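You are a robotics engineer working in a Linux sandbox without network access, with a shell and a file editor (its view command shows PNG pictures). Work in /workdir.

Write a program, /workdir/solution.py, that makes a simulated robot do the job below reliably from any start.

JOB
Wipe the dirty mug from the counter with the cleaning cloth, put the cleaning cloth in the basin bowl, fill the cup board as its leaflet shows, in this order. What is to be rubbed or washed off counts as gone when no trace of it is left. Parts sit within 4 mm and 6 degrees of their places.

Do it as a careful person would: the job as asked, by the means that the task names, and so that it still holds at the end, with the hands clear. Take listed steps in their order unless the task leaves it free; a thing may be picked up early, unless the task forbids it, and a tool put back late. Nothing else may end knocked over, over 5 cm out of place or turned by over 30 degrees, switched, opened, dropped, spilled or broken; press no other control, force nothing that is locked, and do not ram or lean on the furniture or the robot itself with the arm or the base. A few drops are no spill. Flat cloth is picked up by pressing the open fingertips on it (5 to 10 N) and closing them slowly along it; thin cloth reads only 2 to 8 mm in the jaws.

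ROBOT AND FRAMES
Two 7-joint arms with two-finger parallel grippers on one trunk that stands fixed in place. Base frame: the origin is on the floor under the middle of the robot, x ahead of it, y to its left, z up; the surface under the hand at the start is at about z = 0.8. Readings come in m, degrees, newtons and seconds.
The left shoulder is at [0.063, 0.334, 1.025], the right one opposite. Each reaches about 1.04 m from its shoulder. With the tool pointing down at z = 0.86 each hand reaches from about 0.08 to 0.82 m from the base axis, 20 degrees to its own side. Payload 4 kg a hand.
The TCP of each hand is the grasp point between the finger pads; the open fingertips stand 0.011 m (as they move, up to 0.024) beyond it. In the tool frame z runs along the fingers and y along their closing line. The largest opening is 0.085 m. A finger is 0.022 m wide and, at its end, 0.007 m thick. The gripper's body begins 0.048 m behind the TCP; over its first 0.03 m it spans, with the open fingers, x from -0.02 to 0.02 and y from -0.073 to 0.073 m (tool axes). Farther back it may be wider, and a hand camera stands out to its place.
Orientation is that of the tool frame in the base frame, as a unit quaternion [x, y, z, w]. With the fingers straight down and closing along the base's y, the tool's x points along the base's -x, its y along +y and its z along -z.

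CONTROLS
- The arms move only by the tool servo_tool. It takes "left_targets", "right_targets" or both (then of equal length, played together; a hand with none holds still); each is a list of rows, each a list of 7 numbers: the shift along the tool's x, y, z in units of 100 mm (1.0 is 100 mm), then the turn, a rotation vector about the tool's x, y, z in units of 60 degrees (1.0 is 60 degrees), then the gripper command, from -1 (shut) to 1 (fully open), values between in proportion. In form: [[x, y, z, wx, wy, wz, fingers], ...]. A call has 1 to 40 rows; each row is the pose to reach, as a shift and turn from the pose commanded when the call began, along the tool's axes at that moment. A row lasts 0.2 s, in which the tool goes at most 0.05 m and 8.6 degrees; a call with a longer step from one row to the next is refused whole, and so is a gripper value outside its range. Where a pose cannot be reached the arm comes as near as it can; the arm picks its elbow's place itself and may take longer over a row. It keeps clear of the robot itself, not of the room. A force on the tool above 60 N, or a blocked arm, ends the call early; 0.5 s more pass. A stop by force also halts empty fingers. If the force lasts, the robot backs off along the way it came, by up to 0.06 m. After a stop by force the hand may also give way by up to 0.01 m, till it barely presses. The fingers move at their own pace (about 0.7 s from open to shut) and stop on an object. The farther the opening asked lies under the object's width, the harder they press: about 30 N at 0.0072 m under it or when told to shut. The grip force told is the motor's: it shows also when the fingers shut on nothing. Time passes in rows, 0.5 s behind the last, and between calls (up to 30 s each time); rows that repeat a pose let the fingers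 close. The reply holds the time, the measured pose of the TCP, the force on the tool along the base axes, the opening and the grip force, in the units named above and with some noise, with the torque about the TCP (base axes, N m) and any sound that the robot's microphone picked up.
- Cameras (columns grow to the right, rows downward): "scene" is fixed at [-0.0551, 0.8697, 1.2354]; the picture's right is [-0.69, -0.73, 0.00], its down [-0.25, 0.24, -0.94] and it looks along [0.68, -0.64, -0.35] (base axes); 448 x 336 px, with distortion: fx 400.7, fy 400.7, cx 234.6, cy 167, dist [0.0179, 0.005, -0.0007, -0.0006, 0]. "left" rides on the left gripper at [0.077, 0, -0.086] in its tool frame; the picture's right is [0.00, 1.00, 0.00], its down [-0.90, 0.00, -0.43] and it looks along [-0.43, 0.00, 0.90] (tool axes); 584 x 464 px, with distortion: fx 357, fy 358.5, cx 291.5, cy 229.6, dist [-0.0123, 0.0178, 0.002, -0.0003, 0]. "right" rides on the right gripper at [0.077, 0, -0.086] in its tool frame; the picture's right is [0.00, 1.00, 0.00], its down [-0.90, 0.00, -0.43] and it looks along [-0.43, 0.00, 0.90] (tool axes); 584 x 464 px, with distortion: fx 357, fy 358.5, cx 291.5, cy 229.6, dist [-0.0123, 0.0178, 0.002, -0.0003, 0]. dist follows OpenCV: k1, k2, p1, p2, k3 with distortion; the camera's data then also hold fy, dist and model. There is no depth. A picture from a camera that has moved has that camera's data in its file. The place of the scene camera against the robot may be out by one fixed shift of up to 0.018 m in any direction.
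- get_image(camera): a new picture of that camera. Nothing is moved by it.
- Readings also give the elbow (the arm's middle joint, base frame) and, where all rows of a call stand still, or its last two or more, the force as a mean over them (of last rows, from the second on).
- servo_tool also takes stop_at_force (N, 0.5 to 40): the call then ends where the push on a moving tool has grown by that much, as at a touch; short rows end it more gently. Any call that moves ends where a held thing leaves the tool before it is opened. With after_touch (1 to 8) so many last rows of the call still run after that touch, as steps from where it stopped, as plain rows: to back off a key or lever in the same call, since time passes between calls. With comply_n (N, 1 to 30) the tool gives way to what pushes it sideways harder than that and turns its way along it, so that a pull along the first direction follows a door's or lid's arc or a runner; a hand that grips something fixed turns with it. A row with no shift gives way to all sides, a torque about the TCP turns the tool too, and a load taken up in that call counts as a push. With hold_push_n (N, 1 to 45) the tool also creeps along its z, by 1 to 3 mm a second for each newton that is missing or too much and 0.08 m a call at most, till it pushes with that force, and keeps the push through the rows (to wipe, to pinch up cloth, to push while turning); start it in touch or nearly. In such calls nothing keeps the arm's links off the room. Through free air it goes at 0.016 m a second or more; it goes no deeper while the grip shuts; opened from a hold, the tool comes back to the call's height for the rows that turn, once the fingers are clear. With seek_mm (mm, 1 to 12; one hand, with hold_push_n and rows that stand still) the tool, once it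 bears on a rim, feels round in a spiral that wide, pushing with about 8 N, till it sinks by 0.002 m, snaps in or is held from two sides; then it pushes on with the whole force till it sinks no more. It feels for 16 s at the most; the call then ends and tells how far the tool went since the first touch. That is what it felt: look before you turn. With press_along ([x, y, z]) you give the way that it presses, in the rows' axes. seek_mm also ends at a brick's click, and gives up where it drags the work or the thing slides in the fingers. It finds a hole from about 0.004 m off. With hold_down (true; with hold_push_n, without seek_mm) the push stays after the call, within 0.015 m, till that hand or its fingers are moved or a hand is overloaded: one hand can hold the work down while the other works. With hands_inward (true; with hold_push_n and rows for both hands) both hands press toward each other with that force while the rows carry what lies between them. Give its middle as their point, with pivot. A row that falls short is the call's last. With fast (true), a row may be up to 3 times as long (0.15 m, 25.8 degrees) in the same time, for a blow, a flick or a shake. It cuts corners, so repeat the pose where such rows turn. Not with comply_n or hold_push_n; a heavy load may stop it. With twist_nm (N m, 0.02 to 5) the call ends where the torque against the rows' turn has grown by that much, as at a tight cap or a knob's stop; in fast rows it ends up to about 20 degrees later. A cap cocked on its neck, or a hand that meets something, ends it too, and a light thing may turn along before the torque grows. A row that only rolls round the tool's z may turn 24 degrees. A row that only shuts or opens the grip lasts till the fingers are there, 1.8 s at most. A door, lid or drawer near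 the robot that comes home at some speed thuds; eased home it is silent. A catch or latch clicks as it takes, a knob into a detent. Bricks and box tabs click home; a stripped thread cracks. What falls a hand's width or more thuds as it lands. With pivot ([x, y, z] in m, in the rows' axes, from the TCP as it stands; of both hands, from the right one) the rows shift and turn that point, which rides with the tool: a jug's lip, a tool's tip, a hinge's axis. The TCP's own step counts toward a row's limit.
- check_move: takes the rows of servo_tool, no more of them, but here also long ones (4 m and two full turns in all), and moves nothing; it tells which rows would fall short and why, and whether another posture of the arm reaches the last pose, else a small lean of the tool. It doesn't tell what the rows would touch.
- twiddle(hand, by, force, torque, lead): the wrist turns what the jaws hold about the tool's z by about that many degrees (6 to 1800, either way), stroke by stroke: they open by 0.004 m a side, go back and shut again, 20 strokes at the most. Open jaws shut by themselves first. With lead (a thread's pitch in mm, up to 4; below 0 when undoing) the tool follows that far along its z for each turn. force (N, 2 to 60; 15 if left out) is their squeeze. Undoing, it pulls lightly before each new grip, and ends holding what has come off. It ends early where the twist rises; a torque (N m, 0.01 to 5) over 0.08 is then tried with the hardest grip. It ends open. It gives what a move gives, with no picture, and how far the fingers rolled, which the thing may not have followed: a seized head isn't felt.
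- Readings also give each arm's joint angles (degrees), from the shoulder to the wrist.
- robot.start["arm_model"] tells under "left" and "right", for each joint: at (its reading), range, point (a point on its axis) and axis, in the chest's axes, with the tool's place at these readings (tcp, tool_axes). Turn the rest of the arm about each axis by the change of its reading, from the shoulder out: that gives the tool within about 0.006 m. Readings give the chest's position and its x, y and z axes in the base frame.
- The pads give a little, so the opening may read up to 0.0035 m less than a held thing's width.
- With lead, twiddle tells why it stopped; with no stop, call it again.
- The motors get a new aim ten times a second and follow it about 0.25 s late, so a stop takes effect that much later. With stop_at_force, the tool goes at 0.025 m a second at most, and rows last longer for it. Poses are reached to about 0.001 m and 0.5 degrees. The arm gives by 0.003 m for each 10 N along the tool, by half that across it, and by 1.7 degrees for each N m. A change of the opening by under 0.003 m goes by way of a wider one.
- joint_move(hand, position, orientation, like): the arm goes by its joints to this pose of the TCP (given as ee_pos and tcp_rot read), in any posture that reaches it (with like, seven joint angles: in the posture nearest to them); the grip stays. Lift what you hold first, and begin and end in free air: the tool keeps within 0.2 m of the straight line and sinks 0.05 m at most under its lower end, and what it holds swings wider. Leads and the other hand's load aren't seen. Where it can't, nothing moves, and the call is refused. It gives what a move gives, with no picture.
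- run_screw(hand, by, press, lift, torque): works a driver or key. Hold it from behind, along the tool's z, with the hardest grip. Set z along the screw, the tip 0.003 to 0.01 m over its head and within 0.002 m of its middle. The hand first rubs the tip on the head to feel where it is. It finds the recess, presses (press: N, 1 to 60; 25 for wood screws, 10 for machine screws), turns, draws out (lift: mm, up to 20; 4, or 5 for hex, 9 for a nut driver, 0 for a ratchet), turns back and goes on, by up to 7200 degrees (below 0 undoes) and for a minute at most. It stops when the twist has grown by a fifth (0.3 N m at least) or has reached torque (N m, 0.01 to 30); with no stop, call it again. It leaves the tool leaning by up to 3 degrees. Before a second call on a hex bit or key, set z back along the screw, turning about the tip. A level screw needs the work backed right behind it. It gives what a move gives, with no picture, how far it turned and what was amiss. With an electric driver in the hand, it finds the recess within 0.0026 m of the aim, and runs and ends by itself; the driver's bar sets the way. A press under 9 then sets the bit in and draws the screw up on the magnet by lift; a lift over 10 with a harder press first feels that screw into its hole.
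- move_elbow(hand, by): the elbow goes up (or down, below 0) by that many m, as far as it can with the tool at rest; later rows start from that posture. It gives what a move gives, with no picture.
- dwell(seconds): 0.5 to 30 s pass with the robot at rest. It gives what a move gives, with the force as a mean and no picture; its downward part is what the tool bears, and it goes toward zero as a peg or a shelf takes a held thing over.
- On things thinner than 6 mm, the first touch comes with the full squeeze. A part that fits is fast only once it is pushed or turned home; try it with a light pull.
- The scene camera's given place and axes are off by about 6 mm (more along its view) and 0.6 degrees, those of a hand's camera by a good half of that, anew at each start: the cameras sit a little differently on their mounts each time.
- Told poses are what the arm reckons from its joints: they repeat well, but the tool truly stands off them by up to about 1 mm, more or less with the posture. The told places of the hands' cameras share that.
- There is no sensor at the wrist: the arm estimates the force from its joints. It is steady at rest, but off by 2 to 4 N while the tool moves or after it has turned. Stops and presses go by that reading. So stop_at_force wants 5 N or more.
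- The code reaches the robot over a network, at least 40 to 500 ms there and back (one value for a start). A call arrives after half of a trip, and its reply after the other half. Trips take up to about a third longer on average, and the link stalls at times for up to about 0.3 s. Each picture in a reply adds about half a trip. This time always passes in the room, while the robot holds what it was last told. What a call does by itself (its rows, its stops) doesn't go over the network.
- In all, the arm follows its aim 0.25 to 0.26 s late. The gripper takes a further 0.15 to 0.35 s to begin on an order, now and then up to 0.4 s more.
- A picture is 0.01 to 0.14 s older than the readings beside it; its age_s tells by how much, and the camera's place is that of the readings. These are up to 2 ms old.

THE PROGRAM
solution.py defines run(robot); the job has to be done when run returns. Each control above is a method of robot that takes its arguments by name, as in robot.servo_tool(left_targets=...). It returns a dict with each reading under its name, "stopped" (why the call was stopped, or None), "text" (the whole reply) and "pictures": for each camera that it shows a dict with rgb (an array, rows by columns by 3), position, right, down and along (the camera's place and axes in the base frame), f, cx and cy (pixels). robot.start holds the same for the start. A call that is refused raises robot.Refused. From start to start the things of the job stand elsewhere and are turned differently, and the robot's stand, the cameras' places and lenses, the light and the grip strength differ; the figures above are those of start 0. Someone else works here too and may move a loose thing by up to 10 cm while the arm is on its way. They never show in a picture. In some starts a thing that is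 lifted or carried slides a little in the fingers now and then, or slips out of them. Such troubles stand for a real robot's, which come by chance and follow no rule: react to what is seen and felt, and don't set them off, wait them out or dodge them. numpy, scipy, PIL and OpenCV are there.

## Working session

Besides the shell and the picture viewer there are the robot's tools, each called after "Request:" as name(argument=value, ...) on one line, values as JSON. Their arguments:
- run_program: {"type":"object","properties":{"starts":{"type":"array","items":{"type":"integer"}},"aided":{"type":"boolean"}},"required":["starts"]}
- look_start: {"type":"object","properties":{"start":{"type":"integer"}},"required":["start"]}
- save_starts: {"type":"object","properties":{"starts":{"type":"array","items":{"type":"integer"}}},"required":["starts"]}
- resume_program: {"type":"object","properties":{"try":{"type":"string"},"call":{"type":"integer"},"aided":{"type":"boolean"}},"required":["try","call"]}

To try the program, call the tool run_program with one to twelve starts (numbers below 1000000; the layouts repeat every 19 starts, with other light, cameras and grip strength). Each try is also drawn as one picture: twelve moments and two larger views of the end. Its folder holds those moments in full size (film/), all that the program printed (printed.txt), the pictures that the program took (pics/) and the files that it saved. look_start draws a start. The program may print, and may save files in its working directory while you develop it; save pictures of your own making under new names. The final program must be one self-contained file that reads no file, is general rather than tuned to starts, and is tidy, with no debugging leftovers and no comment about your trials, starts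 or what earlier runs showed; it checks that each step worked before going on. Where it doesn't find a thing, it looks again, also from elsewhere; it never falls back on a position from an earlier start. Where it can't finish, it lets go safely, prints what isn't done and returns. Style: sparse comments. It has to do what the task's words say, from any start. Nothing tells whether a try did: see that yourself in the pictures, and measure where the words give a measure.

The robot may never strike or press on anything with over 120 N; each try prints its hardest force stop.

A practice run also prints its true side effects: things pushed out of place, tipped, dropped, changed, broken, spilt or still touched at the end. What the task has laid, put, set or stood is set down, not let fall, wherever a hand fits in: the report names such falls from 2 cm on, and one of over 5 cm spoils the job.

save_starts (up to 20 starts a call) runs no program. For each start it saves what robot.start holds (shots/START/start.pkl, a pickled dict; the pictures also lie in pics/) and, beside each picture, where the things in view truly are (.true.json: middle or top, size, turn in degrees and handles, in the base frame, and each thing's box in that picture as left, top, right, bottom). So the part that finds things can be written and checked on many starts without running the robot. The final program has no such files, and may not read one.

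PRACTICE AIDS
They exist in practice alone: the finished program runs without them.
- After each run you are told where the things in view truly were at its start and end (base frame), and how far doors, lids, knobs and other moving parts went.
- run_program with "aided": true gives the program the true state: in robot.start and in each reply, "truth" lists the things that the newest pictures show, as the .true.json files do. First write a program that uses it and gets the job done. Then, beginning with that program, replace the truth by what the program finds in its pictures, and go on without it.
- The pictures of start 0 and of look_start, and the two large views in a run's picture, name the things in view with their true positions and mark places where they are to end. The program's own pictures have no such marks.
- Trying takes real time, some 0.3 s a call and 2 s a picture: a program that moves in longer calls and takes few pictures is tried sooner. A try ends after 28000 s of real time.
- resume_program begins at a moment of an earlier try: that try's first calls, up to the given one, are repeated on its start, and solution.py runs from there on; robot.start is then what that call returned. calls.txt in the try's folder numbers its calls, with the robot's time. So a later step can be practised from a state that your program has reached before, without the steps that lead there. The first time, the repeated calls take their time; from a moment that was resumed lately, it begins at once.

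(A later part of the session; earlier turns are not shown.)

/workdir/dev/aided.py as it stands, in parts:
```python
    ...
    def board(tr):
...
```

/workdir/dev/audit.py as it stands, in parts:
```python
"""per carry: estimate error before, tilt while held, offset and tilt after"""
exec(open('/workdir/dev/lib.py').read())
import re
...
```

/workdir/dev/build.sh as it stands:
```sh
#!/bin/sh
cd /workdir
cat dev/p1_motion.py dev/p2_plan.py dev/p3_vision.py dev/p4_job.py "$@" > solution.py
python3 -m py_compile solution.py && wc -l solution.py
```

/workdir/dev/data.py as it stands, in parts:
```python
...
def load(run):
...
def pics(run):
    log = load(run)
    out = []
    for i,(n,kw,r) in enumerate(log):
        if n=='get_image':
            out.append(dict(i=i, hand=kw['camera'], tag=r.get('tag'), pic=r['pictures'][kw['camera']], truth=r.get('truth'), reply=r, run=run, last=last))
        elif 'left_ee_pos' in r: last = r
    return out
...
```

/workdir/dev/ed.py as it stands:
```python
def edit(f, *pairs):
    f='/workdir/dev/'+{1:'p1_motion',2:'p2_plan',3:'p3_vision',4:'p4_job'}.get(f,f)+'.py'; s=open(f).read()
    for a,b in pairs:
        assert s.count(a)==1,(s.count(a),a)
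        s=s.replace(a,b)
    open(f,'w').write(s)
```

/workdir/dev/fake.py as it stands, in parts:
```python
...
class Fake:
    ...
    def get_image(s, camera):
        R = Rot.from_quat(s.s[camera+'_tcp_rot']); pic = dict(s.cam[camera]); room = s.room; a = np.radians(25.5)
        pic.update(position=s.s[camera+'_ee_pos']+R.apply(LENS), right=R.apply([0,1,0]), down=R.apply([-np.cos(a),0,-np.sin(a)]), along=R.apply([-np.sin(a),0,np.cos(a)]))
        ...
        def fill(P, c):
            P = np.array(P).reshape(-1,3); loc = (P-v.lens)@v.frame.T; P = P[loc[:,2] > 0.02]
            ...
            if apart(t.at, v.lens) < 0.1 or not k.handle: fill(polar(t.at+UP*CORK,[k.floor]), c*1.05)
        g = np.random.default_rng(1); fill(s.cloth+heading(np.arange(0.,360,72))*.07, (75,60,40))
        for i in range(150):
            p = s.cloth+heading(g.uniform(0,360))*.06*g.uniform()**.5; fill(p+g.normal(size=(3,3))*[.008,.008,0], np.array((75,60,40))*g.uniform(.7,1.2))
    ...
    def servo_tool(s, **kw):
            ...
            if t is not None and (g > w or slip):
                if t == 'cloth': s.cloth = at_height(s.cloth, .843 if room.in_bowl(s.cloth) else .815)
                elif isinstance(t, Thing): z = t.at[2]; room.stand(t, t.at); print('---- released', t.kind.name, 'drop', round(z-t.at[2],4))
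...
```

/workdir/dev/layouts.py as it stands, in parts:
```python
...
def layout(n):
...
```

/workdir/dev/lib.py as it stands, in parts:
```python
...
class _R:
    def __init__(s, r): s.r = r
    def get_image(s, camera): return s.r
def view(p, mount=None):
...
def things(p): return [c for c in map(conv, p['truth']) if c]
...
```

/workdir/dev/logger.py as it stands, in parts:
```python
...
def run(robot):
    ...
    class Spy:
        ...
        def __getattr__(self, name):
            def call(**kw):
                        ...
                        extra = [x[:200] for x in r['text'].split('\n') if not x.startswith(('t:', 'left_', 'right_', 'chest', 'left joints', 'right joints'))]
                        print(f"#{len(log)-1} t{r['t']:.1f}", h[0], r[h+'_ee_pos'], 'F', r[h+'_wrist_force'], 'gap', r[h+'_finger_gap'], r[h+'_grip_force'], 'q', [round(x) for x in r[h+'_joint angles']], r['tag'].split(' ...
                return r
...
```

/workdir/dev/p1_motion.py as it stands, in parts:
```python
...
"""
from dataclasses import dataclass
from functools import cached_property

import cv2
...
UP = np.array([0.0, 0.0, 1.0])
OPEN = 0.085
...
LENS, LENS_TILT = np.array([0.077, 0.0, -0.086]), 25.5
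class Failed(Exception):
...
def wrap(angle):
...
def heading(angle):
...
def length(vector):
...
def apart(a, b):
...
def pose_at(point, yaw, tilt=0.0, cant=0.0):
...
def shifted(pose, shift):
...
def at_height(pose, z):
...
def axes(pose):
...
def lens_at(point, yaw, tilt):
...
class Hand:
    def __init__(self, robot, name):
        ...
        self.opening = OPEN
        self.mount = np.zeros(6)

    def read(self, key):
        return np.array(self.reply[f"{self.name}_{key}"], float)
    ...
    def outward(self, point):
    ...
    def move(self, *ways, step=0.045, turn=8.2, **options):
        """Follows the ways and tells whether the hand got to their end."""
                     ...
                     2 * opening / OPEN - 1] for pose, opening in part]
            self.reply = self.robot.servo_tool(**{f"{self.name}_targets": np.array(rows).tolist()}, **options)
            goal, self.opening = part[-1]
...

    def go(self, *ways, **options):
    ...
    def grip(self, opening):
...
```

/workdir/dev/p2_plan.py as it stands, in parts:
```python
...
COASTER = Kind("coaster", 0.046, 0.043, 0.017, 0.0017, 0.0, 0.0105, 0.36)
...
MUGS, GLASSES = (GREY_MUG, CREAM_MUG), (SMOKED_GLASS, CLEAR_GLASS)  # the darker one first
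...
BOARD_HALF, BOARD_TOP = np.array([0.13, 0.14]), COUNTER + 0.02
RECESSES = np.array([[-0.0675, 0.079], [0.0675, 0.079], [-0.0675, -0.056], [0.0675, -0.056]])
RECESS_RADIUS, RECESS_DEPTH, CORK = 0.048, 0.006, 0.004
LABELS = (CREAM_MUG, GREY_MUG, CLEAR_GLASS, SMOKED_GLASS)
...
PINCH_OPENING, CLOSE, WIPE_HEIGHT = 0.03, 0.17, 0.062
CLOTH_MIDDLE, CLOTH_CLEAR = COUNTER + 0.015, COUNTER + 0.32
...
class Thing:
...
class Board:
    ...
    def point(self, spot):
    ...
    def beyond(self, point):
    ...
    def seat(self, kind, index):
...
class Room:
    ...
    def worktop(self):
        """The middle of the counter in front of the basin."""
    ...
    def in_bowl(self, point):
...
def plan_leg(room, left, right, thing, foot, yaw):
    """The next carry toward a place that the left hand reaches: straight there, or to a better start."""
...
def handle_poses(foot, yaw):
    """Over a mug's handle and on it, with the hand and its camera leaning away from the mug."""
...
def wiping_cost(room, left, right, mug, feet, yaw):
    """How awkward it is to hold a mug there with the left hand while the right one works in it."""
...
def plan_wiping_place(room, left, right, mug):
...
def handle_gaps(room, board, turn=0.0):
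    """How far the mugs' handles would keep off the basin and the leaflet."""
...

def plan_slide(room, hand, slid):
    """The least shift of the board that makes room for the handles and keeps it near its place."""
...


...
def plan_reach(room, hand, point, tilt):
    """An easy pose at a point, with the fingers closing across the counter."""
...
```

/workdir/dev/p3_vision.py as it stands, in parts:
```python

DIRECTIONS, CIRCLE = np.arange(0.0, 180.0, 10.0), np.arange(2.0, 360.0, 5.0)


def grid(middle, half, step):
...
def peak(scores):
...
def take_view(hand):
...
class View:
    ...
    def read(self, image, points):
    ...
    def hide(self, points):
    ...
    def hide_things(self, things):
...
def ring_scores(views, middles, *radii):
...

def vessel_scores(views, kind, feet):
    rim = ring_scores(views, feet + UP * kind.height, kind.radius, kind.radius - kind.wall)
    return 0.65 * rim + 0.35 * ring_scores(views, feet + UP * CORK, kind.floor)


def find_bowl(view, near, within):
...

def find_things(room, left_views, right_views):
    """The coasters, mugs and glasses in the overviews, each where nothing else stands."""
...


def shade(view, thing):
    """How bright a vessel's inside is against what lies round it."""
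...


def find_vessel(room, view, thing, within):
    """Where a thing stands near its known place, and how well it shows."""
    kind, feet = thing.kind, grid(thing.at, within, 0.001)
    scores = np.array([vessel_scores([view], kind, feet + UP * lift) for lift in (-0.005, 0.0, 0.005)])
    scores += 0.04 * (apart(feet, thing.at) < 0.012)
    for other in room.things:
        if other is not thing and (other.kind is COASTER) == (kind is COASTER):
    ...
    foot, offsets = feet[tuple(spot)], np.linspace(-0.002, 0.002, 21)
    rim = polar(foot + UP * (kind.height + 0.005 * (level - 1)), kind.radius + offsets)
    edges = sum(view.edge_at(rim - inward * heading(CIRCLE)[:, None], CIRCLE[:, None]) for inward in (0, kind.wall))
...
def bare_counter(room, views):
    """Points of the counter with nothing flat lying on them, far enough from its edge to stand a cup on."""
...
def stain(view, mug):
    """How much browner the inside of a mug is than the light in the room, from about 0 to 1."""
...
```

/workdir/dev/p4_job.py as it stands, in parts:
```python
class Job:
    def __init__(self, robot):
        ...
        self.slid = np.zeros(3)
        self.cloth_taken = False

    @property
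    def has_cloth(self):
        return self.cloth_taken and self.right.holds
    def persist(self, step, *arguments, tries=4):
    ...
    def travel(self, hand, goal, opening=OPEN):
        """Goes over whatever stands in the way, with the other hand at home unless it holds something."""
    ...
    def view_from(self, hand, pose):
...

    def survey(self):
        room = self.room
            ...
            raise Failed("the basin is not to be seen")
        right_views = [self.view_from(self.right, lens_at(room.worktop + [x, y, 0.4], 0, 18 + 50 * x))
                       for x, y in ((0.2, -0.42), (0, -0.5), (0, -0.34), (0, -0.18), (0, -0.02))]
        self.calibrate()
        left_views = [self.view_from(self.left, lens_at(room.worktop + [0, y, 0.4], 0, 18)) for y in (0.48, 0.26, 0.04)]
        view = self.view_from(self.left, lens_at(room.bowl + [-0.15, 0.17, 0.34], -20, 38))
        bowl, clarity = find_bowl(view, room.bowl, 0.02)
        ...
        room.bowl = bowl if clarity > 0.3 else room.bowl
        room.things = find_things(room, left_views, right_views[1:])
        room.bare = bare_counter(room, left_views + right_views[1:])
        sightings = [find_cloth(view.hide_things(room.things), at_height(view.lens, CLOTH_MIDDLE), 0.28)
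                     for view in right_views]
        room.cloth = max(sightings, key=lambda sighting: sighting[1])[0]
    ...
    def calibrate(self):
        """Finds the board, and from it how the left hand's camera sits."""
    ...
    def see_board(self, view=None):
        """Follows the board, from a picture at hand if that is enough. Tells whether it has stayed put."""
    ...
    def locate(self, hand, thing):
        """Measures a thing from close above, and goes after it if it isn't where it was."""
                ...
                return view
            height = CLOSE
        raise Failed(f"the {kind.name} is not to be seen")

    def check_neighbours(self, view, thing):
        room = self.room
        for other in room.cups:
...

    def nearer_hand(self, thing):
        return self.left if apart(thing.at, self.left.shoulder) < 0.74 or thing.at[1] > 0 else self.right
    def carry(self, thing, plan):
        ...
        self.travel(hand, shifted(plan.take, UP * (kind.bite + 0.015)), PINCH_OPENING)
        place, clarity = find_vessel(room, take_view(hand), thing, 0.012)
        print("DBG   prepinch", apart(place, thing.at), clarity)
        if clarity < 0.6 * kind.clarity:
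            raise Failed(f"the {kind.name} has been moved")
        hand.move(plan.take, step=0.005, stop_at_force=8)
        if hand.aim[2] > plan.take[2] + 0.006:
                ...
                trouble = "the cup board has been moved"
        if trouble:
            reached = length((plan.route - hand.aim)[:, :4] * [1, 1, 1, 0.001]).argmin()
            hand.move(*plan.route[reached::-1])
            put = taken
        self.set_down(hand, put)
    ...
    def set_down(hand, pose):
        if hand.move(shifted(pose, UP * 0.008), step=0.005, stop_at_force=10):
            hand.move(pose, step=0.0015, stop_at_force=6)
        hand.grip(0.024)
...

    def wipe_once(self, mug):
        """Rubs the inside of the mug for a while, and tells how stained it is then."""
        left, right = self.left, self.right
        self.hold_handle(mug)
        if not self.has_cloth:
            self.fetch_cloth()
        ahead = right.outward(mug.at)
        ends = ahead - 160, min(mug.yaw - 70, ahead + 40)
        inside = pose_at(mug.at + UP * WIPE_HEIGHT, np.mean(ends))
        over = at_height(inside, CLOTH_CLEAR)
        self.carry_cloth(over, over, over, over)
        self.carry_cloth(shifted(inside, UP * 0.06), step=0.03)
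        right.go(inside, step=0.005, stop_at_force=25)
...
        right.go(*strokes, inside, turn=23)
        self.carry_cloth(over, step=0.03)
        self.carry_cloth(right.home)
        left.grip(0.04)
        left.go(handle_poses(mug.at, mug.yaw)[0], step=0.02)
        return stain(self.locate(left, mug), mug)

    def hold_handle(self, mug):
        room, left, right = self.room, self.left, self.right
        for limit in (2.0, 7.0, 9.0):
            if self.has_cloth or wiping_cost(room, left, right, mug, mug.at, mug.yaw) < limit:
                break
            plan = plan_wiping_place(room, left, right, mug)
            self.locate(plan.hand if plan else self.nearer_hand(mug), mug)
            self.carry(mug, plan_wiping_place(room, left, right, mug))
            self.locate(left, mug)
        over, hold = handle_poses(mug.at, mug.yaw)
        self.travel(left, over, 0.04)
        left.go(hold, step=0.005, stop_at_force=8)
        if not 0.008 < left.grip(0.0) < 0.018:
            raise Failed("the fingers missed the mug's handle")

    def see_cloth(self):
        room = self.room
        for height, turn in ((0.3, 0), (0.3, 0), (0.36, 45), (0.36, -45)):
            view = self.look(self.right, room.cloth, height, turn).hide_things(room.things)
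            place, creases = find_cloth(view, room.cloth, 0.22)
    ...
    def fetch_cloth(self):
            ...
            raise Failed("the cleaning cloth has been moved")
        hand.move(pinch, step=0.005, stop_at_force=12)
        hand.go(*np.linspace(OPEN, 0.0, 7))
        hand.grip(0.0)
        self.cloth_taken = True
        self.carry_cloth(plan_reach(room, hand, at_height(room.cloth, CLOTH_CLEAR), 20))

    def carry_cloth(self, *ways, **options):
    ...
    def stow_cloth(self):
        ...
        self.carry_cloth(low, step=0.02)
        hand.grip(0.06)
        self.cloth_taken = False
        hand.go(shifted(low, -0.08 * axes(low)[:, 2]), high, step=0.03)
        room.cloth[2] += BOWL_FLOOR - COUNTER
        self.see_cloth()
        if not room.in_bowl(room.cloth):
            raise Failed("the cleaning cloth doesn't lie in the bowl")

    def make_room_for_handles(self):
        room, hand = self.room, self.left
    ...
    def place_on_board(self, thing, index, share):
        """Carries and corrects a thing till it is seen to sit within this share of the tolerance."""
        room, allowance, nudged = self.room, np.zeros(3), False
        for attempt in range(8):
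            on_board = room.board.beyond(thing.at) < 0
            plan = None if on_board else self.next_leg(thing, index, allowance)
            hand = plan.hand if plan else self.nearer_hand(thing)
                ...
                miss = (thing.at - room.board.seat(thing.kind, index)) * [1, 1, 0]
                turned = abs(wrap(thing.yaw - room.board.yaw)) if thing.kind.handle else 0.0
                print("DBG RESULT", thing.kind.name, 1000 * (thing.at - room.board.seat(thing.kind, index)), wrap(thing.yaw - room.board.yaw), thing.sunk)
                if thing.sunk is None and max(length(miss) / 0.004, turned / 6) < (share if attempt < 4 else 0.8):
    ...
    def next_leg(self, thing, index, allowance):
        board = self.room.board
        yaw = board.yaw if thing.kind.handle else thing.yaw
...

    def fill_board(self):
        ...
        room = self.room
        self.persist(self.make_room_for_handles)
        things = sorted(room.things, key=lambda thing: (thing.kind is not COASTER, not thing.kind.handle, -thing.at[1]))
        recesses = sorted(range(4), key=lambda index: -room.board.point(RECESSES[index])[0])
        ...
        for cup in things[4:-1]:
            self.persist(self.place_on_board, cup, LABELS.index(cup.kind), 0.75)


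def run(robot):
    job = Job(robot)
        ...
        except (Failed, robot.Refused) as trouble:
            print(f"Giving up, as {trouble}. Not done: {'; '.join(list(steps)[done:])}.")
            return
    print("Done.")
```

```bash
cd /workdir && python3 - <<'E'
exec(open('/workdir/dev/ed.py').read())
s=open('/workdir/dev/p3_vision.py').read()
a=s.index('def find_things('); b=s.index('def shade(')
s=s[:a]+'''def find_things(room, views, families, known):
    """One thing of each family in a hand's overviews, the clearest first, where nothing else stands."""
    feet, families, found = grid(room.worktop, (0.26, 0.75), 0.0015), list(families), []
    for view in views:
        view.hide(room.board.point((BOARD_HALF + 0.005) * [[1, 1], [1, -1], [-1, 1], [-1, -1]]))
    while families:
        views = [view.hide_things(known + found) for view in views]
        kinds = list(set(sum(families, ())))
        scores = np.array([vessel_scores(views, kind, feet).max(0) for kind in kinds])
        for thing in known + found:
            scores[:, apart(feet, thing.at) < 0.072] = 0
        index, *spot = peak(scores)
        print("DBG found", kinds[index].name, scores.max())
        if scores.max() < kinds[index].clarity:
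            raise Failed(f"a {kinds[index].name.split()[-1]} is not to be seen")
        found.append(Thing(kinds[index], feet[tuple(spot)].copy()))
        families.remove(next(family for family in families if kinds[index] in family))
    return found


def tell_apart(views, cups):
    for family in (MUGS, GLASSES):
        pair = [cup for cup in cups if cup.kind in family]
        pair.sort(key=lambda cup: shade(min(views, key=lambda view: apart(view.lens, cup.at)), cup))
        pair[0].kind, pair[1].kind = family


'''+s[b:]
open('/workdir/dev/p3_vision.py','w').write(s)
edit(3,
('''def vessel_scores(views, kind, feet):
    rim = ring_scores(views, feet + UP * kind.height, kind.radius, kind.radius - kind.wall)
    return 0.65 * rim + 0.35 * ring_scores(views, feet + UP * CORK, kind.floor)
''','''def vessel_scores(views, kind, feet):
    """How well rim and floor show over each point, for each of the heights by which it may be out."""
    return np.array([0.65 * ring_scores(views, feet + UP * (lift + kind.height), kind.radius, kind.radius - kind.wall)
                     + 0.35 * ring_scores(views, feet + UP * (lift + CORK), kind.floor) for lift in LIFTS])
'''),
('np.arange(2.0, 360.0, 5.0)\n','np.arange(2.0, 360.0, 5.0)\nLIFTS = (-0.0055, 0.0, 0.0055)\n'),
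('''    scores = np.array([vessel_scores([view], kind, feet + UP * lift) for lift in (-0.005, 0.0, 0.005)])
    scores += 0.04 * (apart(feet, thing.at) < 0.012)
''','''    scores = vessel_scores([view], kind, feet) + 0.04 * (apart(feet, thing.at) < 0.012)
'''),
('0.005 * (level - 1)','LIFTS[level]'))
E
cat > /tmp/t.py <<'E'
exec(open('/workdir/dev/layouts.py').read())
import time, io, contextlib, json
for run in sys.argv[1:]:
    P=pics(run); n=int(run.split('start')[1])%19; room,_,_=layout(n); t0=time.time()
    sel=lambda h:[p for p in P if p['hand']==h and p['tag']=='survey' and abs(p['pic']['position'][0]-room.worktop[0])<0.08]
    R,L=sel('right')[:4],sel('left')[:3]
    T=[t for p in R+L for t in things(p)]; RV=[view(p) for p in R]; LV=[view(p) for p in L]; b=io.StringIO()
    with contextlib.redirect_stdout(b):
        co=find_things(room,LV,[(COASTER,)]*4,[]); cu=find_things(room,RV,[MUGS,GLASSES]*2,co); tell_apart(RV,cu)
        for V,f in ((LV,(COASTER,)),(RV,GLASSES),(RV,MUGS)):
            try: find_things(room,V,[f],co+cu)
            except Failed: pass
    sc=[l.split() for l in b.getvalue().splitlines()]
    print(run[4:].ljust(8),' '.join(f"{l[2][:2]}{float(l[-1]):.2f}" for l in sc),'maxerr',round(1000*max(min(apart(t.at,u.at) for u in T if u.kind is t.kind) for t in co+cu)),round(time.time()-t0),'s')
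E
(python3 /tmp/t.py 012_start{0,5,6,9,11,14,16} 010_start{36,37} > /tmp/o1 & python3 /tmp/t.py 010_start{19,21,24,27,29,30,31,34,33} > /tmp/o2; wait); cat /tmp/o1 /tmp/o2
```

```text
start0   co0.52 co0.50 co0.48 co0.47 gr0.55 cr0.50 sm0.49 cl0.39 co0.28 cl0.21 cr0.20 maxerr 4 25 s
start5   co0.48 co0.47 co0.42 co0.42 cr0.52 gr0.47 sm0.46 cl0.35 co0.26 cl0.22 cr0.20 maxerr 4 25 s
start6   co0.50 co0.46 co0.45 co0.43 sm0.51 cr0.47 gr0.43 cl0.33 co0.20 cl0.21 gr0.22 maxerr 4 25 s
start9   co0.51 co0.49 co0.49 co0.48 cr0.50 gr0.48 sm0.46 cl0.35 co0.26 sm0.22 gr0.21 maxerr 5 25 s
start11  co0.50 co0.50 co0.50 co0.49 cr0.51 cr0.50 sm0.46 cl0.35 co0.21 cl0.20 cr0.20 maxerr 3 22 s
start14  co0.54 co0.52 co0.51 co0.51 cr0.46 cr0.40 sm0.39 sm0.29 co0.32 cl0.23 gr0.20 maxerr 9 24 s
start16  co0.53 co0.53 co0.50 co0.49 cr0.50 gr0.48 sm0.46 cl0.35 co0.19 sm0.19 gr0.21 maxerr 4 23 s
start36  co0.52 co0.51 co0.49 co0.47 sm0.48 cr0.47 gr0.41 cl0.32 co0.21 cl0.20 gr0.24 maxerr 4 22 s
start37  co0.55 co0.52 co0.50 co0.49 gr0.52 cr0.51 sm0.47 cl0.41 co0.26 sm0.21 gr0.22 maxerr 6 20 s
start19  co0.54 co0.52 co0.51 co0.50 cr0.52 cr0.49 sm0.43 cl0.41 co0.27 cl0.21 gr0.20 maxerr 4 24 s
start21  co0.51 co0.48 co0.47 co0.47 sm0.46 cr0.45 cr0.43 cl0.38 co0.26 sm0.22 gr0.21 maxerr 4 27 s
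start24  co0.49 co0.48 co0.48 co0.47 cr0.54 gr0.48 sm0.47 cl0.33 co0.36 cl0.23 cr0.22 maxerr 6 23 s
start27  co0.51 co0.51 co0.49 co0.42 gr0.47 cr0.46 sm0.43 cl0.35 co0.21 sm0.21 gr0.20 maxerr 6 24 s
start29  co0.51 co0.50 co0.49 co0.47 cl0.43 sm0.41 cr0.39 cr0.37 co0.21 cl0.22 gr0.19 maxerr 4 24 s
start30  co0.52 co0.51 co0.49 co0.47 cr0.49 cr0.49 sm0.45 cl0.36 co0.26 cl0.21 gr0.21 maxerr 5 24 s
start31  co0.50 co0.50 co0.49 co0.49 cr0.44 gr0.42 sm0.41 cl0.34 co0.22 cl0.21 cr0.20 maxerr 11 24 s
start34  co0.49 co0.49 co0.48 co0.48 cr0.51 cr0.48 sm0.46 cl0.36 co0.22 cl0.20 gr0.21 maxerr 6 21 s
start33  co0.51 co0.51 co0.47 co0.47 cr0.45 sm0.41 cr0.38 cl0.31 co0.20 cl0.21 gr0.20 maxerr 5 23 s
```

```bash
cd /workdir && python3 - <<'E'
exec(open('/workdir/dev/ed.py').read())
edit(4,
('''        right_views = [self.view_from(self.right, lens_at(room.worktop + [x, y, 0.4], 0, 18 + 50 * x))
                       for x, y in ((0.2, -0.42), (0, -0.5), (0, -0.34), (0, -0.18), (0, -0.02))]
        self.calibrate()
        left_views = [self.view_from(self.left, lens_at(room.worktop + [0, y, 0.4], 0, 18)) for y in (0.48, 0.26, 0.04)]
''','''        beside_basin = self.view_from(self.right, lens_at(room.worktop + [0.2, -0.42, 0.4], 0, 28))
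        right_views = self.overviews(self.right)
        self.calibrate()
        left_views = self.overviews(self.left)
'''),
('''        room.things = find_things(room, left_views, right_views[1:])
        room.bare = bare_counter(room, left_views + right_views[1:])
''','''        coasters = find_things(room, left_views, [(COASTER,)] * len(RECESSES), [])
        room.things = coasters + find_things(room, right_views, [MUGS, GLASSES] * 2, coasters)
        tell_apart(right_views, room.cups)
        room.bare = bare_counter(room, left_views + right_views)
'''),
('''                     for view in right_views]''','''                     for view in [beside_basin, *right_views]]'''),
('''    def survey(self):''','''    def overviews(self, hand):
        """A row of pictures along the hand's side of the counter, each time from a little elsewhere."""
        middle = self.room.worktop + [next(hand.sidesteps), 0.0, 0.4]
        places = (0.48, 0.26, 0.04) if hand is self.left else (-0.5, -0.34, -0.18, -0.02)
        return [self.view_from(hand, lens_at(middle + [0.0, y, 0.0], 0, 18)) for y in places]

    def survey(self):'''),
('''            height = CLOSE
        raise Failed(f"the {kind.name} is not to be seen")
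''','''            height = CLOSE
        views = self.overviews(self.left if thing.at[1] > room.bowl[1] else self.right)
        thing.at = find_things(room, views, [(kind,)], [other for other in room.things if other is not thing])[0].at
        raise Failed(f"the {kind.name} is not where it was")
'''),
('''            print(f"Giving up, as {trouble}. Not done: {'; '.join(list(steps)[done:])}.")
''','''            print(f"Giving up, as {trouble}. Not done: {'; '.join(list(steps)[done:])}.")
            if job.has_cloth:
                with suppress(Failed, robot.Refused):
                    job.persist(job.stow_cloth)
'''),
('''        if not room.in_bowl(room.cloth):
            raise Failed("the cleaning cloth doesn't lie in the bowl")
''','''        if not room.in_bowl(room.cloth):
            raise Failed("the cleaning cloth doesn't lie in the bowl")
        self.travel(hand, hand.home)
'''),
('''        self.carry_cloth(right.home)
''','''        self.carry_cloth(pose_at(self.room.worktop + [0.04, -0.57, 0.32], *right.home[3:]))
'''),
)
edit(1,('from dataclasses import dataclass\nfrom functools import cached_property\n','from contextlib import suppress\nfrom dataclasses import dataclass\nfrom functools import cached_property\nfrom itertools import cycle\n'),
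('        self.mount = np.zeros(6)\n','        self.mount = np.zeros(6)\n        self.sidesteps = cycle((0.0, 0.03, -0.03))\n'))
E
dev/build.sh dev/logger.py && (python3 dev/fake.py 0:grey,cloth,board,slip6 16:clear,late > /tmp/fake0.txt & python3 dev/fake.py 3:coaster,slip2 14:smoked,slip22 > /tmp/fake6.txt; wait); cat /tmp/fake0.txt /tmp/fake6.txt | grep -E "^(===|!!!|Trouble|Giving|END|peak|Trace|  File|[A-Za-z]*Error)" | cut -c1-200
```

```text
1271 solution.py
===== 0:grey,cloth,board,slip6
!!!! TROUBLE board
!!!! TROUBLE grey
!!!! TROUBLE cloth
Trouble: the cleaning cloth has been moved
!!!! TROUBLE slip6
Trouble: the right hand stopped short (slip)
Trouble: the cleaning cloth is not to be seen
Trouble: the cleaning cloth is not to be seen
Giving up, as the cleaning cloth is not to be seen. Not done: wipe the dirty mug; put the cleaning cloth in the basin bowl; fill the cup board; take the hands clear.
peak MB 346 cpu 71
END time 409 dirt 1.0 cloth False board 0.063 off [546.0, 339.3, 465.6, 255.7, 203.1, 726.5, 188.7, 733.7] left over []
===== 16:clear,late
!!!! TROUBLE late
Trouble: the cup board has been moved
Trouble: the cup board has been moved
Trouble: the cup board has been moved
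Trouble: the cup board has been moved
Giving up, as the cup board has been moved. Not done: fill the cup board; take the hands clear.
peak MB 354 cpu 148
END time 600 dirt 0 cloth True board 0.094 off [791.1, 1.1, 387.3, 0.6, 1.4, 840.6, 0.4, 678.5] left over ['clear']
===== 3:coaster,slip2
!!!! TROUBLE slip2
Trouble: the cleaning cloth is not in the fingers
!!!! TROUBLE coaster
peak MB 346 cpu 104
END time 586 dirt 0 cloth True board 0.0 off [0.6, 0.4, 1.4, 0.8, 1.3, 1.0, 0.3, 1.2] left over []
===== 14:smoked,slip22
!!!! TROUBLE slip22
Trouble: the coaster slipped from the fingers
!!!! TROUBLE smoked
Trouble: the fingers missed the smoked glass
peak MB 357 cpu 199
END time 598 dirt 0 cloth True board 0.027 off [1.1, 1.2, 0.0, 0.5, 1.2, 1.1, 0.4, 0.4] left over []
```

```bash
cd /workdir && for s in 0 5 9 11 14; do echo == $s; grep -E "DBG slide|DBG bowl" runs/012_start$s/printed.txt | cut -c1-120; done; grep -E "make_room|DBG see board" runs/012_start9/printed.txt | head -14 | cut -c1-170; grep -E "set_down" runs/012_start9/printed.txt | sed -n '9,12p;25,28p;33,36p' | cut -c1-170
```

```text
== 0
DBG bowl [0.846 0.003 0.828] 0.4835062
DBG bowl [0.846 0.    0.828] 0.45373234
DBG slide [0.    0.003 0.   ] [0.08619767325494233, 0.006715694888861083]
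== 5
DBG bowl [ 0.843 -0.045  0.828] 0.44451305
DBG bowl [ 0.844 -0.05   0.828] 0.45393136
DBG slide [0.   0.03 0.  ] [0.08743118951575725, -0.020528340680702743]
DBG slide [0. 0. 0.] [0.0870344921974431, 0.010676536030912127]
== 9
DBG bowl [ 0.89  -0.098  0.828] 0.4401214
DBG bowl [ 0.9   -0.098  0.828] 0.4428011
DBG bowl [ 0.89  -0.097  0.828] 0.43216074
DBG bowl [ 0.896 -0.101  0.828] 0.45142078
DBG slide [-0.004  0.034  0.   ] [0.037719191721233294, -0.02449618591117527]
DBG slide [0. 0. 0.] [0.04138164791595668, 0.012438586360577715]
== 11
DBG bowl [0.844 0.049 0.828] 0.49589095
DBG bowl [0.847 0.05  0.828] 0.46118507
DBG slide [0.    0.016 0.   ] [0.07729294283210243, -0.006326374546905371]
DBG slide [0.    0.003 0.   ] [0.07810503460142927, 0.006322811084240994]
== 14
DBG bowl [0.843 0.007 0.828] 0.45136335
DBG bowl [0.844 0.001 0.828] 0.46201852
DBG slide [0.    0.023 0.   ] [0.022786748009498217, -0.013150133000681845]
DBG slide [0. 0. 0.] [0.023574908172281375, 0.009224190325210165]
#204 pic left make_room_for_handles/see_board
DBG see board Board(at=array([0.7114, 0.2754, 0.82  ]), yaw=-90.28851061060836) 105.91922156214713
#206 pic left make_room_for_handles
DBG see board Board(at=array([0.7115, 0.2759, 0.82  ]), yaw=-90.57479795627069) 38.94321865042206
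#208 t532.5 l [0.653, 0.2766, 0.8335] F [-1.6, 1.2, 5.6] gap 0.056 1.1 q [4, 50, -3, 70, 3, 61, -6] make_room_for_handles  
#209 t534.0 l [0.6543, 0.2757, 0.8356] F [-0.3, -1.1, 6.0] gap 0.0444 44.7 q [4, 50, -3, 69, 2, 61, -6] make_room_for_handles  
#210 t536.8 l [0.651, 0.3122, 0.8357] F [0.2, -0.6, 8.5] gap 0.0444 45.1 q [0, 49, -3, 71, 2, 60, -3] make_room_for_handles  
#211 t538.4 l [0.6509, 0.3122, 0.8355] F [-0.6, -0.3, 0.8] gap 0.056 0.1 q [0, 49, -3, 71, 2, 60, -3] make_room_for_handles  
#212 t539.3 l [0.6494, 0.3124, 0.8711] F [-0.7, 0.6, 1.2] gap 0.056 0.0 q [0, 47, -3, 68, 3, 65, -3] make_room_for_handles  
#214 pic left make_room_for_handles/see_board
DBG see board Board(at=array([0.7081, 0.312 , 0.82  ]), yaw=-90.0460418199282) 99.42521894853331
DBG see board Board(at=array([0.7081, 0.3107, 0.82  ]), yaw=-89.95550345498356) 32.08320842519403
DBG see board Board(at=array([0.7082, 0.3103, 0.82  ]), yaw=-89.89537873499268) 33.04208738737508
DBG see board Board(at=array([0.7061, 0.3103, 0.82  ]), yaw=-89.73537935470947) 23.271821504253897
#118 t275.7 r [0.3583, -0.3685, 0.8886] F [1.8, 0.4, -2.4] gap 0.0056 43.4 q [-22, 14, -18, 125, 7, 42, -10] set_down  
#119 t277.1 r [0.3582, -0.369, 0.8884] F [-1.6, -0.4, -1.9] gap 0.0056 43.9 q [-22, 14, -18, 125, 7, 42, -10] set_down STOP stopped in row 4 (right hand): the force on th
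#120 t278.6 r [0.3588, -0.3684, 0.8883] F [-1.3, -1.9, 0.8] gap 0.024 0.3 q [-22, 14, -18, 125, 7, 42, -11] set_down  
#121 t279.9 r [0.3587, -0.3678, 0.9336] F [-0.9, -0.6, -1.6] gap 0.024 0.0 q [-24, 9, -18, 121, 4, 51, -7] set_down  
#267 t635.8 l [0.6667, 0.419, 0.852] F [-0.1, -0.6, 1.1] gap 0.004 41.1 q [-12, 51, -8, 63, 6, 66, 27] set_down  
#268 t637.7 l [0.6674, 0.4193, 0.846] F [2.3, 1.3, 2.8] gap 0.0044 41.3 q [-12, 52, -8, 63, 6, 65, 27] set_down  
#269 t639.1 l [0.6667, 0.4189, 0.844] F [1.1, 1.2, -1.1] gap 0.024 0.1 q [-12, 52, -8, 64, 6, 65, 27] set_down  
#270 t640.4 l [0.6671, 0.419, 0.8901] F [0.8, -1.0, -1.9] gap 0.024 0.1 q [-12, 49, -8, 60, 6, 71, 27] set_down  
#297 t692.6 l [0.7525, 0.3494, 0.9175] F [0.3, -1.0, 4.6] gap 0.006 44.1 q [-13, 56, -18, 45, 3, 72, 48] set_down  
#298 t694.3 l [0.7525, 0.3496, 0.9175] F [-1.5, 0.2, 0.2] gap 0.006 43.3 q [-13, 56, -18, 45, 3, 73, 48] set_down STOP stopped in row 5 (left hand): the force on the tool
#299 t695.6 l [0.752, 0.3504, 0.9165] F [1.0, -0.6, -0.8] gap 0.024 0.1 q [-13, 56, -18, 45, 3, 73, 48] set_down  
#300 t696.9 l [0.7515, 0.3498, 0.9618] F [0.5, 0.2, -2.2] gap 0.024 0.1 q [-12, 54, -18, 39, 3, 80, 47] set_down  
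```

```bash
cd /workdir && cat > dev/stops.py <<'E'
exec(open('/workdir/dev/lib.py').read())
from collections import Counter
C=Counter()
for run in sys.argv[1:]:
    log=load(run); prev=None
    for i,(n,kw,r) in enumerate(log):
        if n=='servo_tool':
            h='left' if 'left_targets' in kw else 'right'; key=(r['tag'].split('/')[-1],kw.get('stop_at_force')); C[key]+=1
            if r['stopped']:
                R=Rotation.from_quat(prev[h+'_tcp_rot']); want=R.apply(np.array(kw[h+'_targets'][-1][:3])/10); got=np.array(r[h+'_ee_pos'])-prev[h+'_ee_pos']
                print(run[4:],i,key,'want %.1f got %.1f'%(want[2]*1000,got[2]*1000),'gap',r[h+'_finger_gap'],'F0',prev[h+'_wrist_force'],'F',r[h+'_wrist_force'],r['stopped'][10:130].replace('the force on the tool','F'))
        if 'left_ee_pos' in r and n!='get_image': prev=r
print({k:v for k,v in C.items() if k[1]})
E
python3 dev/stops.py 012_start{0,5,6,9,11,14,16} | cut -c1-230 > /tmp/o1; wc -l /tmp/o1; (head -1 /tmp/o1; tail -n +2 /tmp/o1 | cut -c1-125) | tail -42; tail -1 /tmp/o1; head -1 /tmp/o1
```

```text
56 /tmp/o1
start5 122 ('set_down', 6) want -8.0 got -0.8 gap 0.0033 F0 [0.5, 1.9, 3.6] F [0.1, -0.7, 0.0]  row 6 (left hand): F changed 
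start5 184 ('set_down', 6) want -8.0 got -0.1 gap 0.006 F0 [-2.0, 0.0, 4.3] F [-0.3, -1.0, -0.4]  row 5 (left hand): F change
start5 199 ('set_down', 10) want -22.0 got -9.2 gap 0.006 F0 [0.5, 0.7, -0.4] F [-1.3, -0.5, -2.0]  row 5 (left hand): F chan
start5 327 ('set_down', 6) want -8.0 got -3.5 gap 0.0048 F0 [-0.3, 1.0, -0.3] F [-1.3, -1.0, 0.0]  row 6 (left hand): F chang
start6 62 ('set_down', 6) want -8.0 got -0.2 gap 0.0061 F0 [-0.1, 0.1, -0.5] F [-0.1, -1.6, -3.9]  row 4 (right hand): F chan
start6 78 ('set_down', 6) want -8.0 got -0.6 gap 0.0058 F0 [2.1, 1.8, -2.3] F [-0.7, -1.8, -2.0]  row 4 (right hand): F chang
start6 94 ('set_down', 6) want -8.0 got -0.5 gap 0.0058 F0 [-0.3, -0.1, -2.5] F [0.8, -1.7, -2.7]  row 5 (right hand): F chan
start6 120 ('set_down', 6) want -8.0 got -0.4 gap 0.0058 F0 [-0.3, -0.5, -1.0] F [0.1, 0.7, -2.0]  row 4 (right hand): F chan
start6 136 ('set_down', 6) want -8.0 got -0.4 gap 0.0058 F0 [-2.6, -1.1, -1.0] F [1.8, 0.1, -1.5]  row 3 (right hand): F chan
start6 152 ('set_down', 6) want -8.0 got -0.7 gap 0.0058 F0 [1.7, -0.1, -0.4] F [-0.2, -1.2, -3.1]  row 5 (right hand): F cha
start6 178 ('set_down', 6) want -8.0 got -1.0 gap 0.0058 F0 [0.0, -1.9, -1.1] F [0.5, -1.3, -1.9]  row 5 (right hand): F chan
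start6 194 ('set_down', 6) want -8.0 got -0.2 gap 0.0058 F0 [1.0, -0.6, -2.3] F [-1.6, -0.3, -2.2]  row 4 (right hand): F cha
start6 210 ('set_down', 6) want -8.0 got -0.4 gap 0.0058 F0 [1.8, -0.1, -0.4] F [-0.3, -1.4, -1.7]  row 5 (right hand): F cha
start9 87 ('set_down', 6) want -8.0 got -0.8 gap 0.006 F0 [0.1, 1.9, -3.8] F [-0.9, 0.5, -2.2]  row 4 (right hand): F changed
start9 103 ('set_down', 6) want -8.0 got 0.0 gap 0.0048 F0 [0.8, -0.9, -0.2] F [1.0, 0.2, -2.1]  row 4 (right hand): F change
start9 119 ('set_down', 6) want -8.0 got -0.2 gap 0.0056 F0 [1.8, 0.4, -2.4] F [-1.6, -0.4, -1.9]  row 4 (right hand): F chan
start9 225 ('set_down', 6) want -8.0 got -2.8 gap 0.0044 F0 [0.3, -0.5, -0.1] F [0.4, 0.9, 0.6]  row 6 (left hand): F changed
start9 298 ('set_down', 6) want -8.0 got 0.0 gap 0.006 F0 [0.3, -1.0, 4.6] F [-1.5, 0.2, 0.2]  row 5 (left hand): F changed b
start9 311 ('set_down', 6) want -8.0 got 0.0 gap 0.0064 F0 [-1.8, 1.0, 4.3] F [-0.6, 0.0, -0.5]  row 6 (left hand): F changed
start9 326 ('set_down', 6) want -8.0 got -0.4 gap 0.0068 F0 [3.6, -1.8, 3.0] F [0.4, -2.2, -1.8]  row 6 (left hand): F change
start9 352 ('set_down', 6) want -8.0 got -2.4 gap 0.0064 F0 [1.5, 1.6, -1.4] F [2.7, 1.4, -1.2]  row 5 (left hand): F changed
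start9 365 ('set_down', 6) want -8.0 got -3.2 gap 0.006 F0 [2.7, 0.5, 0.7] F [1.1, 2.0, -1.0]  row 6 (left hand): F changed b
start9 407 ('set_down', 6) want -8.0 got -0.5 gap 0.0044 F0 [1.5, 0.7, 3.2] F [-1.4, 0.1, 0.0]  row 6 (left hand): F changed 
start9 462 ('set_down', 6) want -8.0 got -4.9 gap 0.0052 F0 [-1.0, 0.9, -0.7] F [0.4, -1.2, 0.3]  row 6 (left hand): F change
start9 494 ('set_down', 6) want -8.0 got -2.8 gap 0.0064 F0 [2.6, 2.0, -0.1] F [2.4, 0.6, -1.5]  row 6 (left hand): F changed
start9 520 ('set_down', 6) want -8.0 got -2.1 gap 0.006 F0 [2.4, -0.2, 0.6] F [2.1, 2.8, -2.4]  row 6 (left hand): F changed 
start11 46 ('set_down', 6) want -8.0 got -1.4 gap 0.0056 F0 [-2.7, -1.3, -2.7] F [0.4, 0.1, -1.5]  row 5 (right hand): F chan
start11 184 ('set_down', 6) want -8.0 got -3.4 gap 0.004 F0 [-1.1, -3.3, 0.4] F [3.7, 3.4, 1.1]  row 6 (left hand): F changed
start11 198 ('set_down', 10) want -22.0 got -13.2 gap 0.0044 F0 [0.6, 0.6, -2.2] F [-0.5, -0.4, -0.8]  row 5 (left hand): F c
start11 227 ('set_down', 6) want -8.0 got -0.6 gap 0.006 F0 [0.5, 0.6, 0.4] F [0.0, -1.8, 0.6]  row 4 (left hand): F changed 
start11 240 ('set_down', 6) want -8.0 got 0.2 gap 0.0052 F0 [-0.6, -0.2, 6.8] F [0.5, -0.3, -0.4]  row 5 (left hand): F chang
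start11 266 ('set_down', 6) want -8.0 got -5.2 gap 0.0064 F0 [-0.6, 0.5, -1.1] F [-0.1, 1.3, -0.4]  row 6 (left hand): F chan
start14 46 ('set_down', 6) want -8.0 got -0.7 gap 0.0055 F0 [0.1, -1.2, -2.1] F [0.6, -0.6, -1.4]  row 4 (right hand): F chan
start14 181 ('set_down', 6) want -8.0 got -4.1 gap 0.0039 F0 [-0.1, 1.0, 2.0] F [0.9, 0.2, 1.8]  row 6 (left hand): F changed
start14 196 ('set_down', 6) want -8.0 got 0.1 gap 0.0051 F0 [2.0, 1.1, 5.4] F [-0.1, -0.8, -1.6]  row 5 (left hand): F change
start14 238 ('set_down', 6) want -8.0 got -1.9 gap 0.0059 F0 [1.9, 3.0, 1.0] F [2.1, -1.0, -1.1]  row 6 (left hand): F change
start14 251 ('set_down', 6) want -8.0 got 0.1 gap 0.0059 F0 [-1.3, -0.2, 1.6] F [0.0, -0.9, 0.3]  row 5 (left hand): F change
start14 264 ('set_down', 6) want -8.0 got -1.2 gap 0.0059 F0 [-0.5, -0.9, 0.0] F [-0.1, 0.9, -3.5]  row 6 (left hand): F chan
start14 288 ('set_down', 10) want -22.0 got -14.9 gap 0.0047 F0 [0.4, 1.5, -4.0] F [-1.3, -1.5, 0.3]  row 5 (left hand): F ch
start14 452 ('set_down', 6) want -8.0 got -2.6 gap 0.0059 F0 [3.5, -2.6, 0.9] F [2.0, -1.3, -2.1]  row 6 (left hand): F chang
start16 48 ('set_down', 6) want -8.0 got -0.2 gap 0.0057 F0 [0.6, -0.7, -2.1] F [-1.7, -1.7, -0.7]  row 3 (right hand): F cha
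{('carry', 8): 135, ('set_down', 10): 135, ('set_down', 6): 130, ('hold_handle', 8): 14, ('fetch_cloth', 12): 6, ('wipe_once'
{('carry', 8): 135, ('set_down', 10): 135, ('set_down', 6): 130, ('hold_handle', 8): 14, ('fetch_cloth', 12): 6, ('wipe_once', 25): 14, ('make_room_for_handles', 10): 4, ('make_room_for_handles', 30): 4}
start0 47 ('set_down', 6) want -8.0 got -0.7 gap 0.0057 F0 [0.6, -0.9, -3.1] F [0.2, 0.2, -2.5]  row 4 (right hand): F changed by as much as was asked; the commanded pose now lies on the row's lin
```

```bash
cd /workdir && python3 - <<'E'
exec(open('/workdir/dev/ed.py').read())
s=open('/workdir/dev/p4_job.py').read()
a=s.index('    def wipe_once('); b=s.index('    def see_cloth(')
s=s[:a]+'''    def wipe_once(self, mug):
        """Rubs the inside of the mug for a while, and tells how stained it is then."""
        room, left, right = self.room, self.left, self.right
        self.hold_handle(mug)
        ahead = right.outward(mug.at)
        ends = ahead - 160, min(mug.yaw - 70, ahead + 40)
        inside = pose_at(mug.at + UP * WIPE_HEIGHT, np.mean(ends))
        over = at_height(inside, CLOTH_CLEAR)
        if not self.has_cloth and apart(room.cloth, mug.at) < mug.kind.radius:
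            self.travel(right, shifted(inside, UP * 0.08), 0.045)
            self.pinch_cloth(inside)
        elif not self.has_cloth:
            self.fetch_cloth()
        self.carry_cloth(over, over, over, over)
        self.carry_cloth(shifted(inside, UP * 0.06), step=0.03)
        self.carry_cloth(inside, step=0.005, stop_at_force=25)
        strokes = [pose_at(inside[:3], yaw) for yaw in ends] * round(800 / np.ptp(ends))
        self.carry_cloth(*strokes, inside, turn=23)
        self.carry_cloth(over, step=0.03)
        self.carry_cloth(pose_at(room.worktop + [0.04, -0.57, 0.32], *right.home[3:]))
        left.grip(0.04)
        left.go(handle_poses(mug.at, mug.yaw)[0], step=0.02)
        return stain(self.locate(left, mug), mug)

    def hold_handle(self, mug):
        """Takes the mug by its handle, where the other hand has room to work in it."""
        room, left, right = self.room, self.left, self.right
        for limit in (12.0 if self.cloth_taken else 2.0, 12.0, 12.0):
            self.locate(self.nearer_hand(mug), mug)
            print("DBG wiping cost", wiping_cost(room, left, right, mug, mug.at, mug.yaw))
            if wiping_cost(room, left, right, mug, mug.at, mug.yaw) < limit:
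                break
            plan = plan_wiping_place(room, left, right, mug)
            if plan and plan.hand is not self.nearer_hand(mug):
                self.locate(plan.hand, mug)
                plan = plan_wiping_place(room, left, right, mug)
            self.carry(mug, plan)
        else:
            raise Failed("there is no room to wipe the mug")
        over, hold = handle_poses(mug.at, mug.yaw)
        self.travel(left, over, 0.04)
        self.check_unmoved(left, mug)
        left.go(hold, step=0.005, stop_at_force=8)
        if not 0.008 < left.grip(0.0) < 0.022:
            raise Failed("the fingers missed the mug's handle")

'''+s[b:]
open('/workdir/dev/p4_job.py','w').write(s)
edit(4,
('''        place, clarity = find_vessel(room, take_view(hand), thing, 0.012)
        print("DBG   prepinch", apart(place, thing.at), clarity)
        if clarity < 0.6 * kind.clarity:
            raise Failed(f"the {kind.name} has been moved")
''','''        self.check_unmoved(hand, thing)
'''),
('''    def nearer_hand(self, thing):''','''    def check_unmoved(self, hand, thing):
        place, clarity = find_vessel(self.room, take_view(hand), thing, 0.012)
        print("DBG   prepinch", apart(place, thing.at), clarity)
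        if clarity < 0.65 * thing.kind.clarity:
            raise Failed(f"the {thing.kind.name} has been moved")

    def nearer_hand(self, thing):'''),
('''        if trouble:
            raise Failed(trouble)
''','''        if trouble:
            self.see_board()
            raise Failed(trouble)
'''),
('step=0.0015, stop_at_force=6','step=0.0015, stop_at_force=8'),
('''        hand.move(pinch, step=0.005, stop_at_force=12)
        hand.go(*np.linspace(OPEN, 0.0, 7))
        hand.grip(0.0)
        self.cloth_taken = True
        self.carry_cloth(plan_reach(room, hand, at_height(room.cloth, CLOTH_CLEAR), 20))
''','''        self.pinch_cloth(pinch, **{"hold_push_n": 7} if self.cloth_taken else {})
        self.carry_cloth(plan_reach(room, hand, at_height(room.cloth, CLOTH_CLEAR), 20))

    def pinch_cloth(self, pose, **press):
        hand = self.right
        hand.move(pose, step=0.005, stop_at_force=12)
        hand.go(*[hand.opening] * 8 * bool(press), *np.linspace(hand.opening, 0.0, 7), **press)
        hand.grip(0.0)
        self.cloth_taken = True
'''),
('''        hand.grip(0.06)
        self.cloth_taken = False
''','''        hand.grip(0.06)
'''),
('''        self.travel(hand, hand.home)

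    def make_room''','''        self.cloth_taken = False
        self.travel(hand, hand.home)

    def make_room'''),
('''        room, allowance, nudged = self.room, np.zeros(3), False
''','''        room, allowance, nudged = self.room, np.zeros(3), False
        if all(room.board.beyond(other.at) > 0 for other in room.things):
            self.make_room_for_handles()
'''),
('''        self.persist(self.make_room_for_handles)
''',''),
('''                turned = abs(wrap(thing.yaw - room.board.yaw)) if thing.kind.handle else 0.0
''','''                turned = abs(wrap(thing.yaw - yaw_on_board(room, thing)))
'''),
('''        board = self.room.board
        yaw = board.yaw if thing.kind.handle else thing.yaw
        return plan_leg(self.room, self.left, self.right, thing, board.seat(thing.kind, index) + allowance, yaw)
''','''        foot = self.room.board.seat(thing.kind, index) + allowance
        return plan_leg(self.room, self.left, self.right, thing, foot, yaw_on_board(self.room, thing))
'''),
('''            self.persist(self.place_on_board, cup, LABELS.index(cup.kind), 0.75)
''','''            self.persist(self.place_on_board, cup, LABELS.index(cup.kind), 0.75)
        if any(cup.kind.handle and abs(wrap(cup.yaw - room.board.yaw)) > 6 for cup in room.cups):
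            raise Failed("a mug's handle has no room to point as on the leaflet")
'''))
edit(2,
('''def plan_slide(room''','''def yaw_on_board(room, thing):
    """Handles point to the right of whoever reads the labels, or as nearly so as there is room for."""
    if not thing.kind.handle:
        return thing.yaw
    turns = np.array(sorted(range(-90, 91, 2), key=abs))
    fits = handle_gaps(room, room.board, turns)[LABELS.index(thing.kind)] > 0
    return room.board.yaw + turns[fits.argmax()]


def plan_slide(room'''))
edit('fake',("s.cloth = at_height(s.cloth, .843 if room.in_bowl(s.cloth) else .815)","s.cloth = at_height(s.cloth, .843 if room.in_bowl(s.cloth) else .815); s.inmug = any(apart(s.cloth, c.at) < .03 for c in room.cups)"),
("g = np.random.default_rng(1); fill(","g = np.random.default_rng(1); getattr(s, 'inmug', 0) or fill("),
("for i in range(150):","for i in range(0 if getattr(s, 'inmug', 0) else 150):"))
E
python3 - <<'E'
exec(open('/workdir/dev/lib.py').read())
# is the mug in sight from the pose over the handle?
over,hold=handle_poses(np.array([0.4,-0.1,0.8]),80.)
R=axes(over); lens=over[:3]+R@LENS; a=np.radians(25.5); al=R@[-np.sin(a),0,np.cos(a)]; dn=R@[-np.cos(a),0,-np.sin(a)]
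for o in (0.045,0,-0.045):
    p=np.array([0.4,-0.1,0.887])+o*heading(80.); print(230+357*((p-lens)@dn)/((p-lens)@al), np.degrees(np.arcsin((lens-p)[2]/length(lens-p))))
E
```

```text
319.99695317373096 20.35098368627004
347.10121250114855 16.33975422878876
366.1531396212369 13.62408208459627
```

```bash
cd /workdir && python3 - <<'E'
exec(open('/workdir/dev/ed.py').read())
edit(4,("        self.check_unmoved(left, mug)\n",""))
E
dev/build.sh dev/logger.py && (python3 dev/fake.py 0:grey,cloth,board,slip6 9:slip1 > /tmp/fake0.txt & python3 dev/fake.py 16:clear,late 6:slip3 > /tmp/fake6.txt; wait); cat /tmp/fake0.txt /tmp/fake6.txt | grep -E "^(===|!!!|Trouble|Giving|END|peak|Trace|  File|[A-Za-z]*Error|DBG wiping)" | cut -c1-200
```

```text
1299 solution.py
===== 0:grey,cloth,board,slip6
!!!! TROUBLE board
!!!! TROUBLE grey
DBG wiping cost inf
DBG wiping cost 2.6939873496641353
!!!! TROUBLE cloth
Trouble: the cleaning cloth has been moved
DBG wiping cost 2.6939236464923346
DBG wiping cost 2.620264356085242
!!!! TROUBLE slip6
Trouble: the cleaning cloth is not in the fingers
DBG wiping cost 2.6201327840357678
DBG wiping cost 2.608225319258208
DBG wiping cost 2.608199603692085
peak MB 348 cpu 96
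END time 646 dirt 0 cloth True board 0.063 off [1.2, 1.3, 0.7, 0.1, 1.4, 1.0, 0.7, 0.6] left over []
===== 9:slip1
DBG wiping cost inf
!!!! TROUBLE slip1
Trouble: the grey mug slipped from the fingers
DBG wiping cost inf
DBG wiping cost 1.6134092151788684
DBG wiping cost 1.6133204681858087
DBG wiping cost 1.6132731670737892
peak MB 360 cpu 188
END time 618 dirt 0 cloth True board 0.04 off [1.0, 0.5, 1.5, 1.6, 0.1, 1.0, 0.6, 0.2] left over []
===== 16:clear,late
DBG wiping cost inf
DBG wiping cost 1.0456740095410597
DBG wiping cost 1.0457145251545918
DBG wiping cost 1.0436940909597041
!!!! TROUBLE late
Trouble: the cup board has been moved
!!!! TROUBLE clear
peak MB 351 cpu 99
END time 627 dirt 0 cloth True board 0.094 off [1.1, 1.0, 0.9, 0.7, 1.3, 1.1, 0.3, 0.3] left over []
===== 6:slip3
DBG wiping cost inf
DBG wiping cost 1.8766197145405392
!!!! TROUBLE slip3
Trouble: the cleaning cloth is not in the fingers
DBG wiping cost 1.8770016441917632
DBG wiping cost 1.8769185868297507
DBG wiping cost 1.876985658418928
peak MB 359 cpu 180
END time 625 dirt 0 cloth True board 0.027 off [2.0, 0.9, 0.9, 0.4, 1.3, 0.8, 1.1, 0.4] left over []
```

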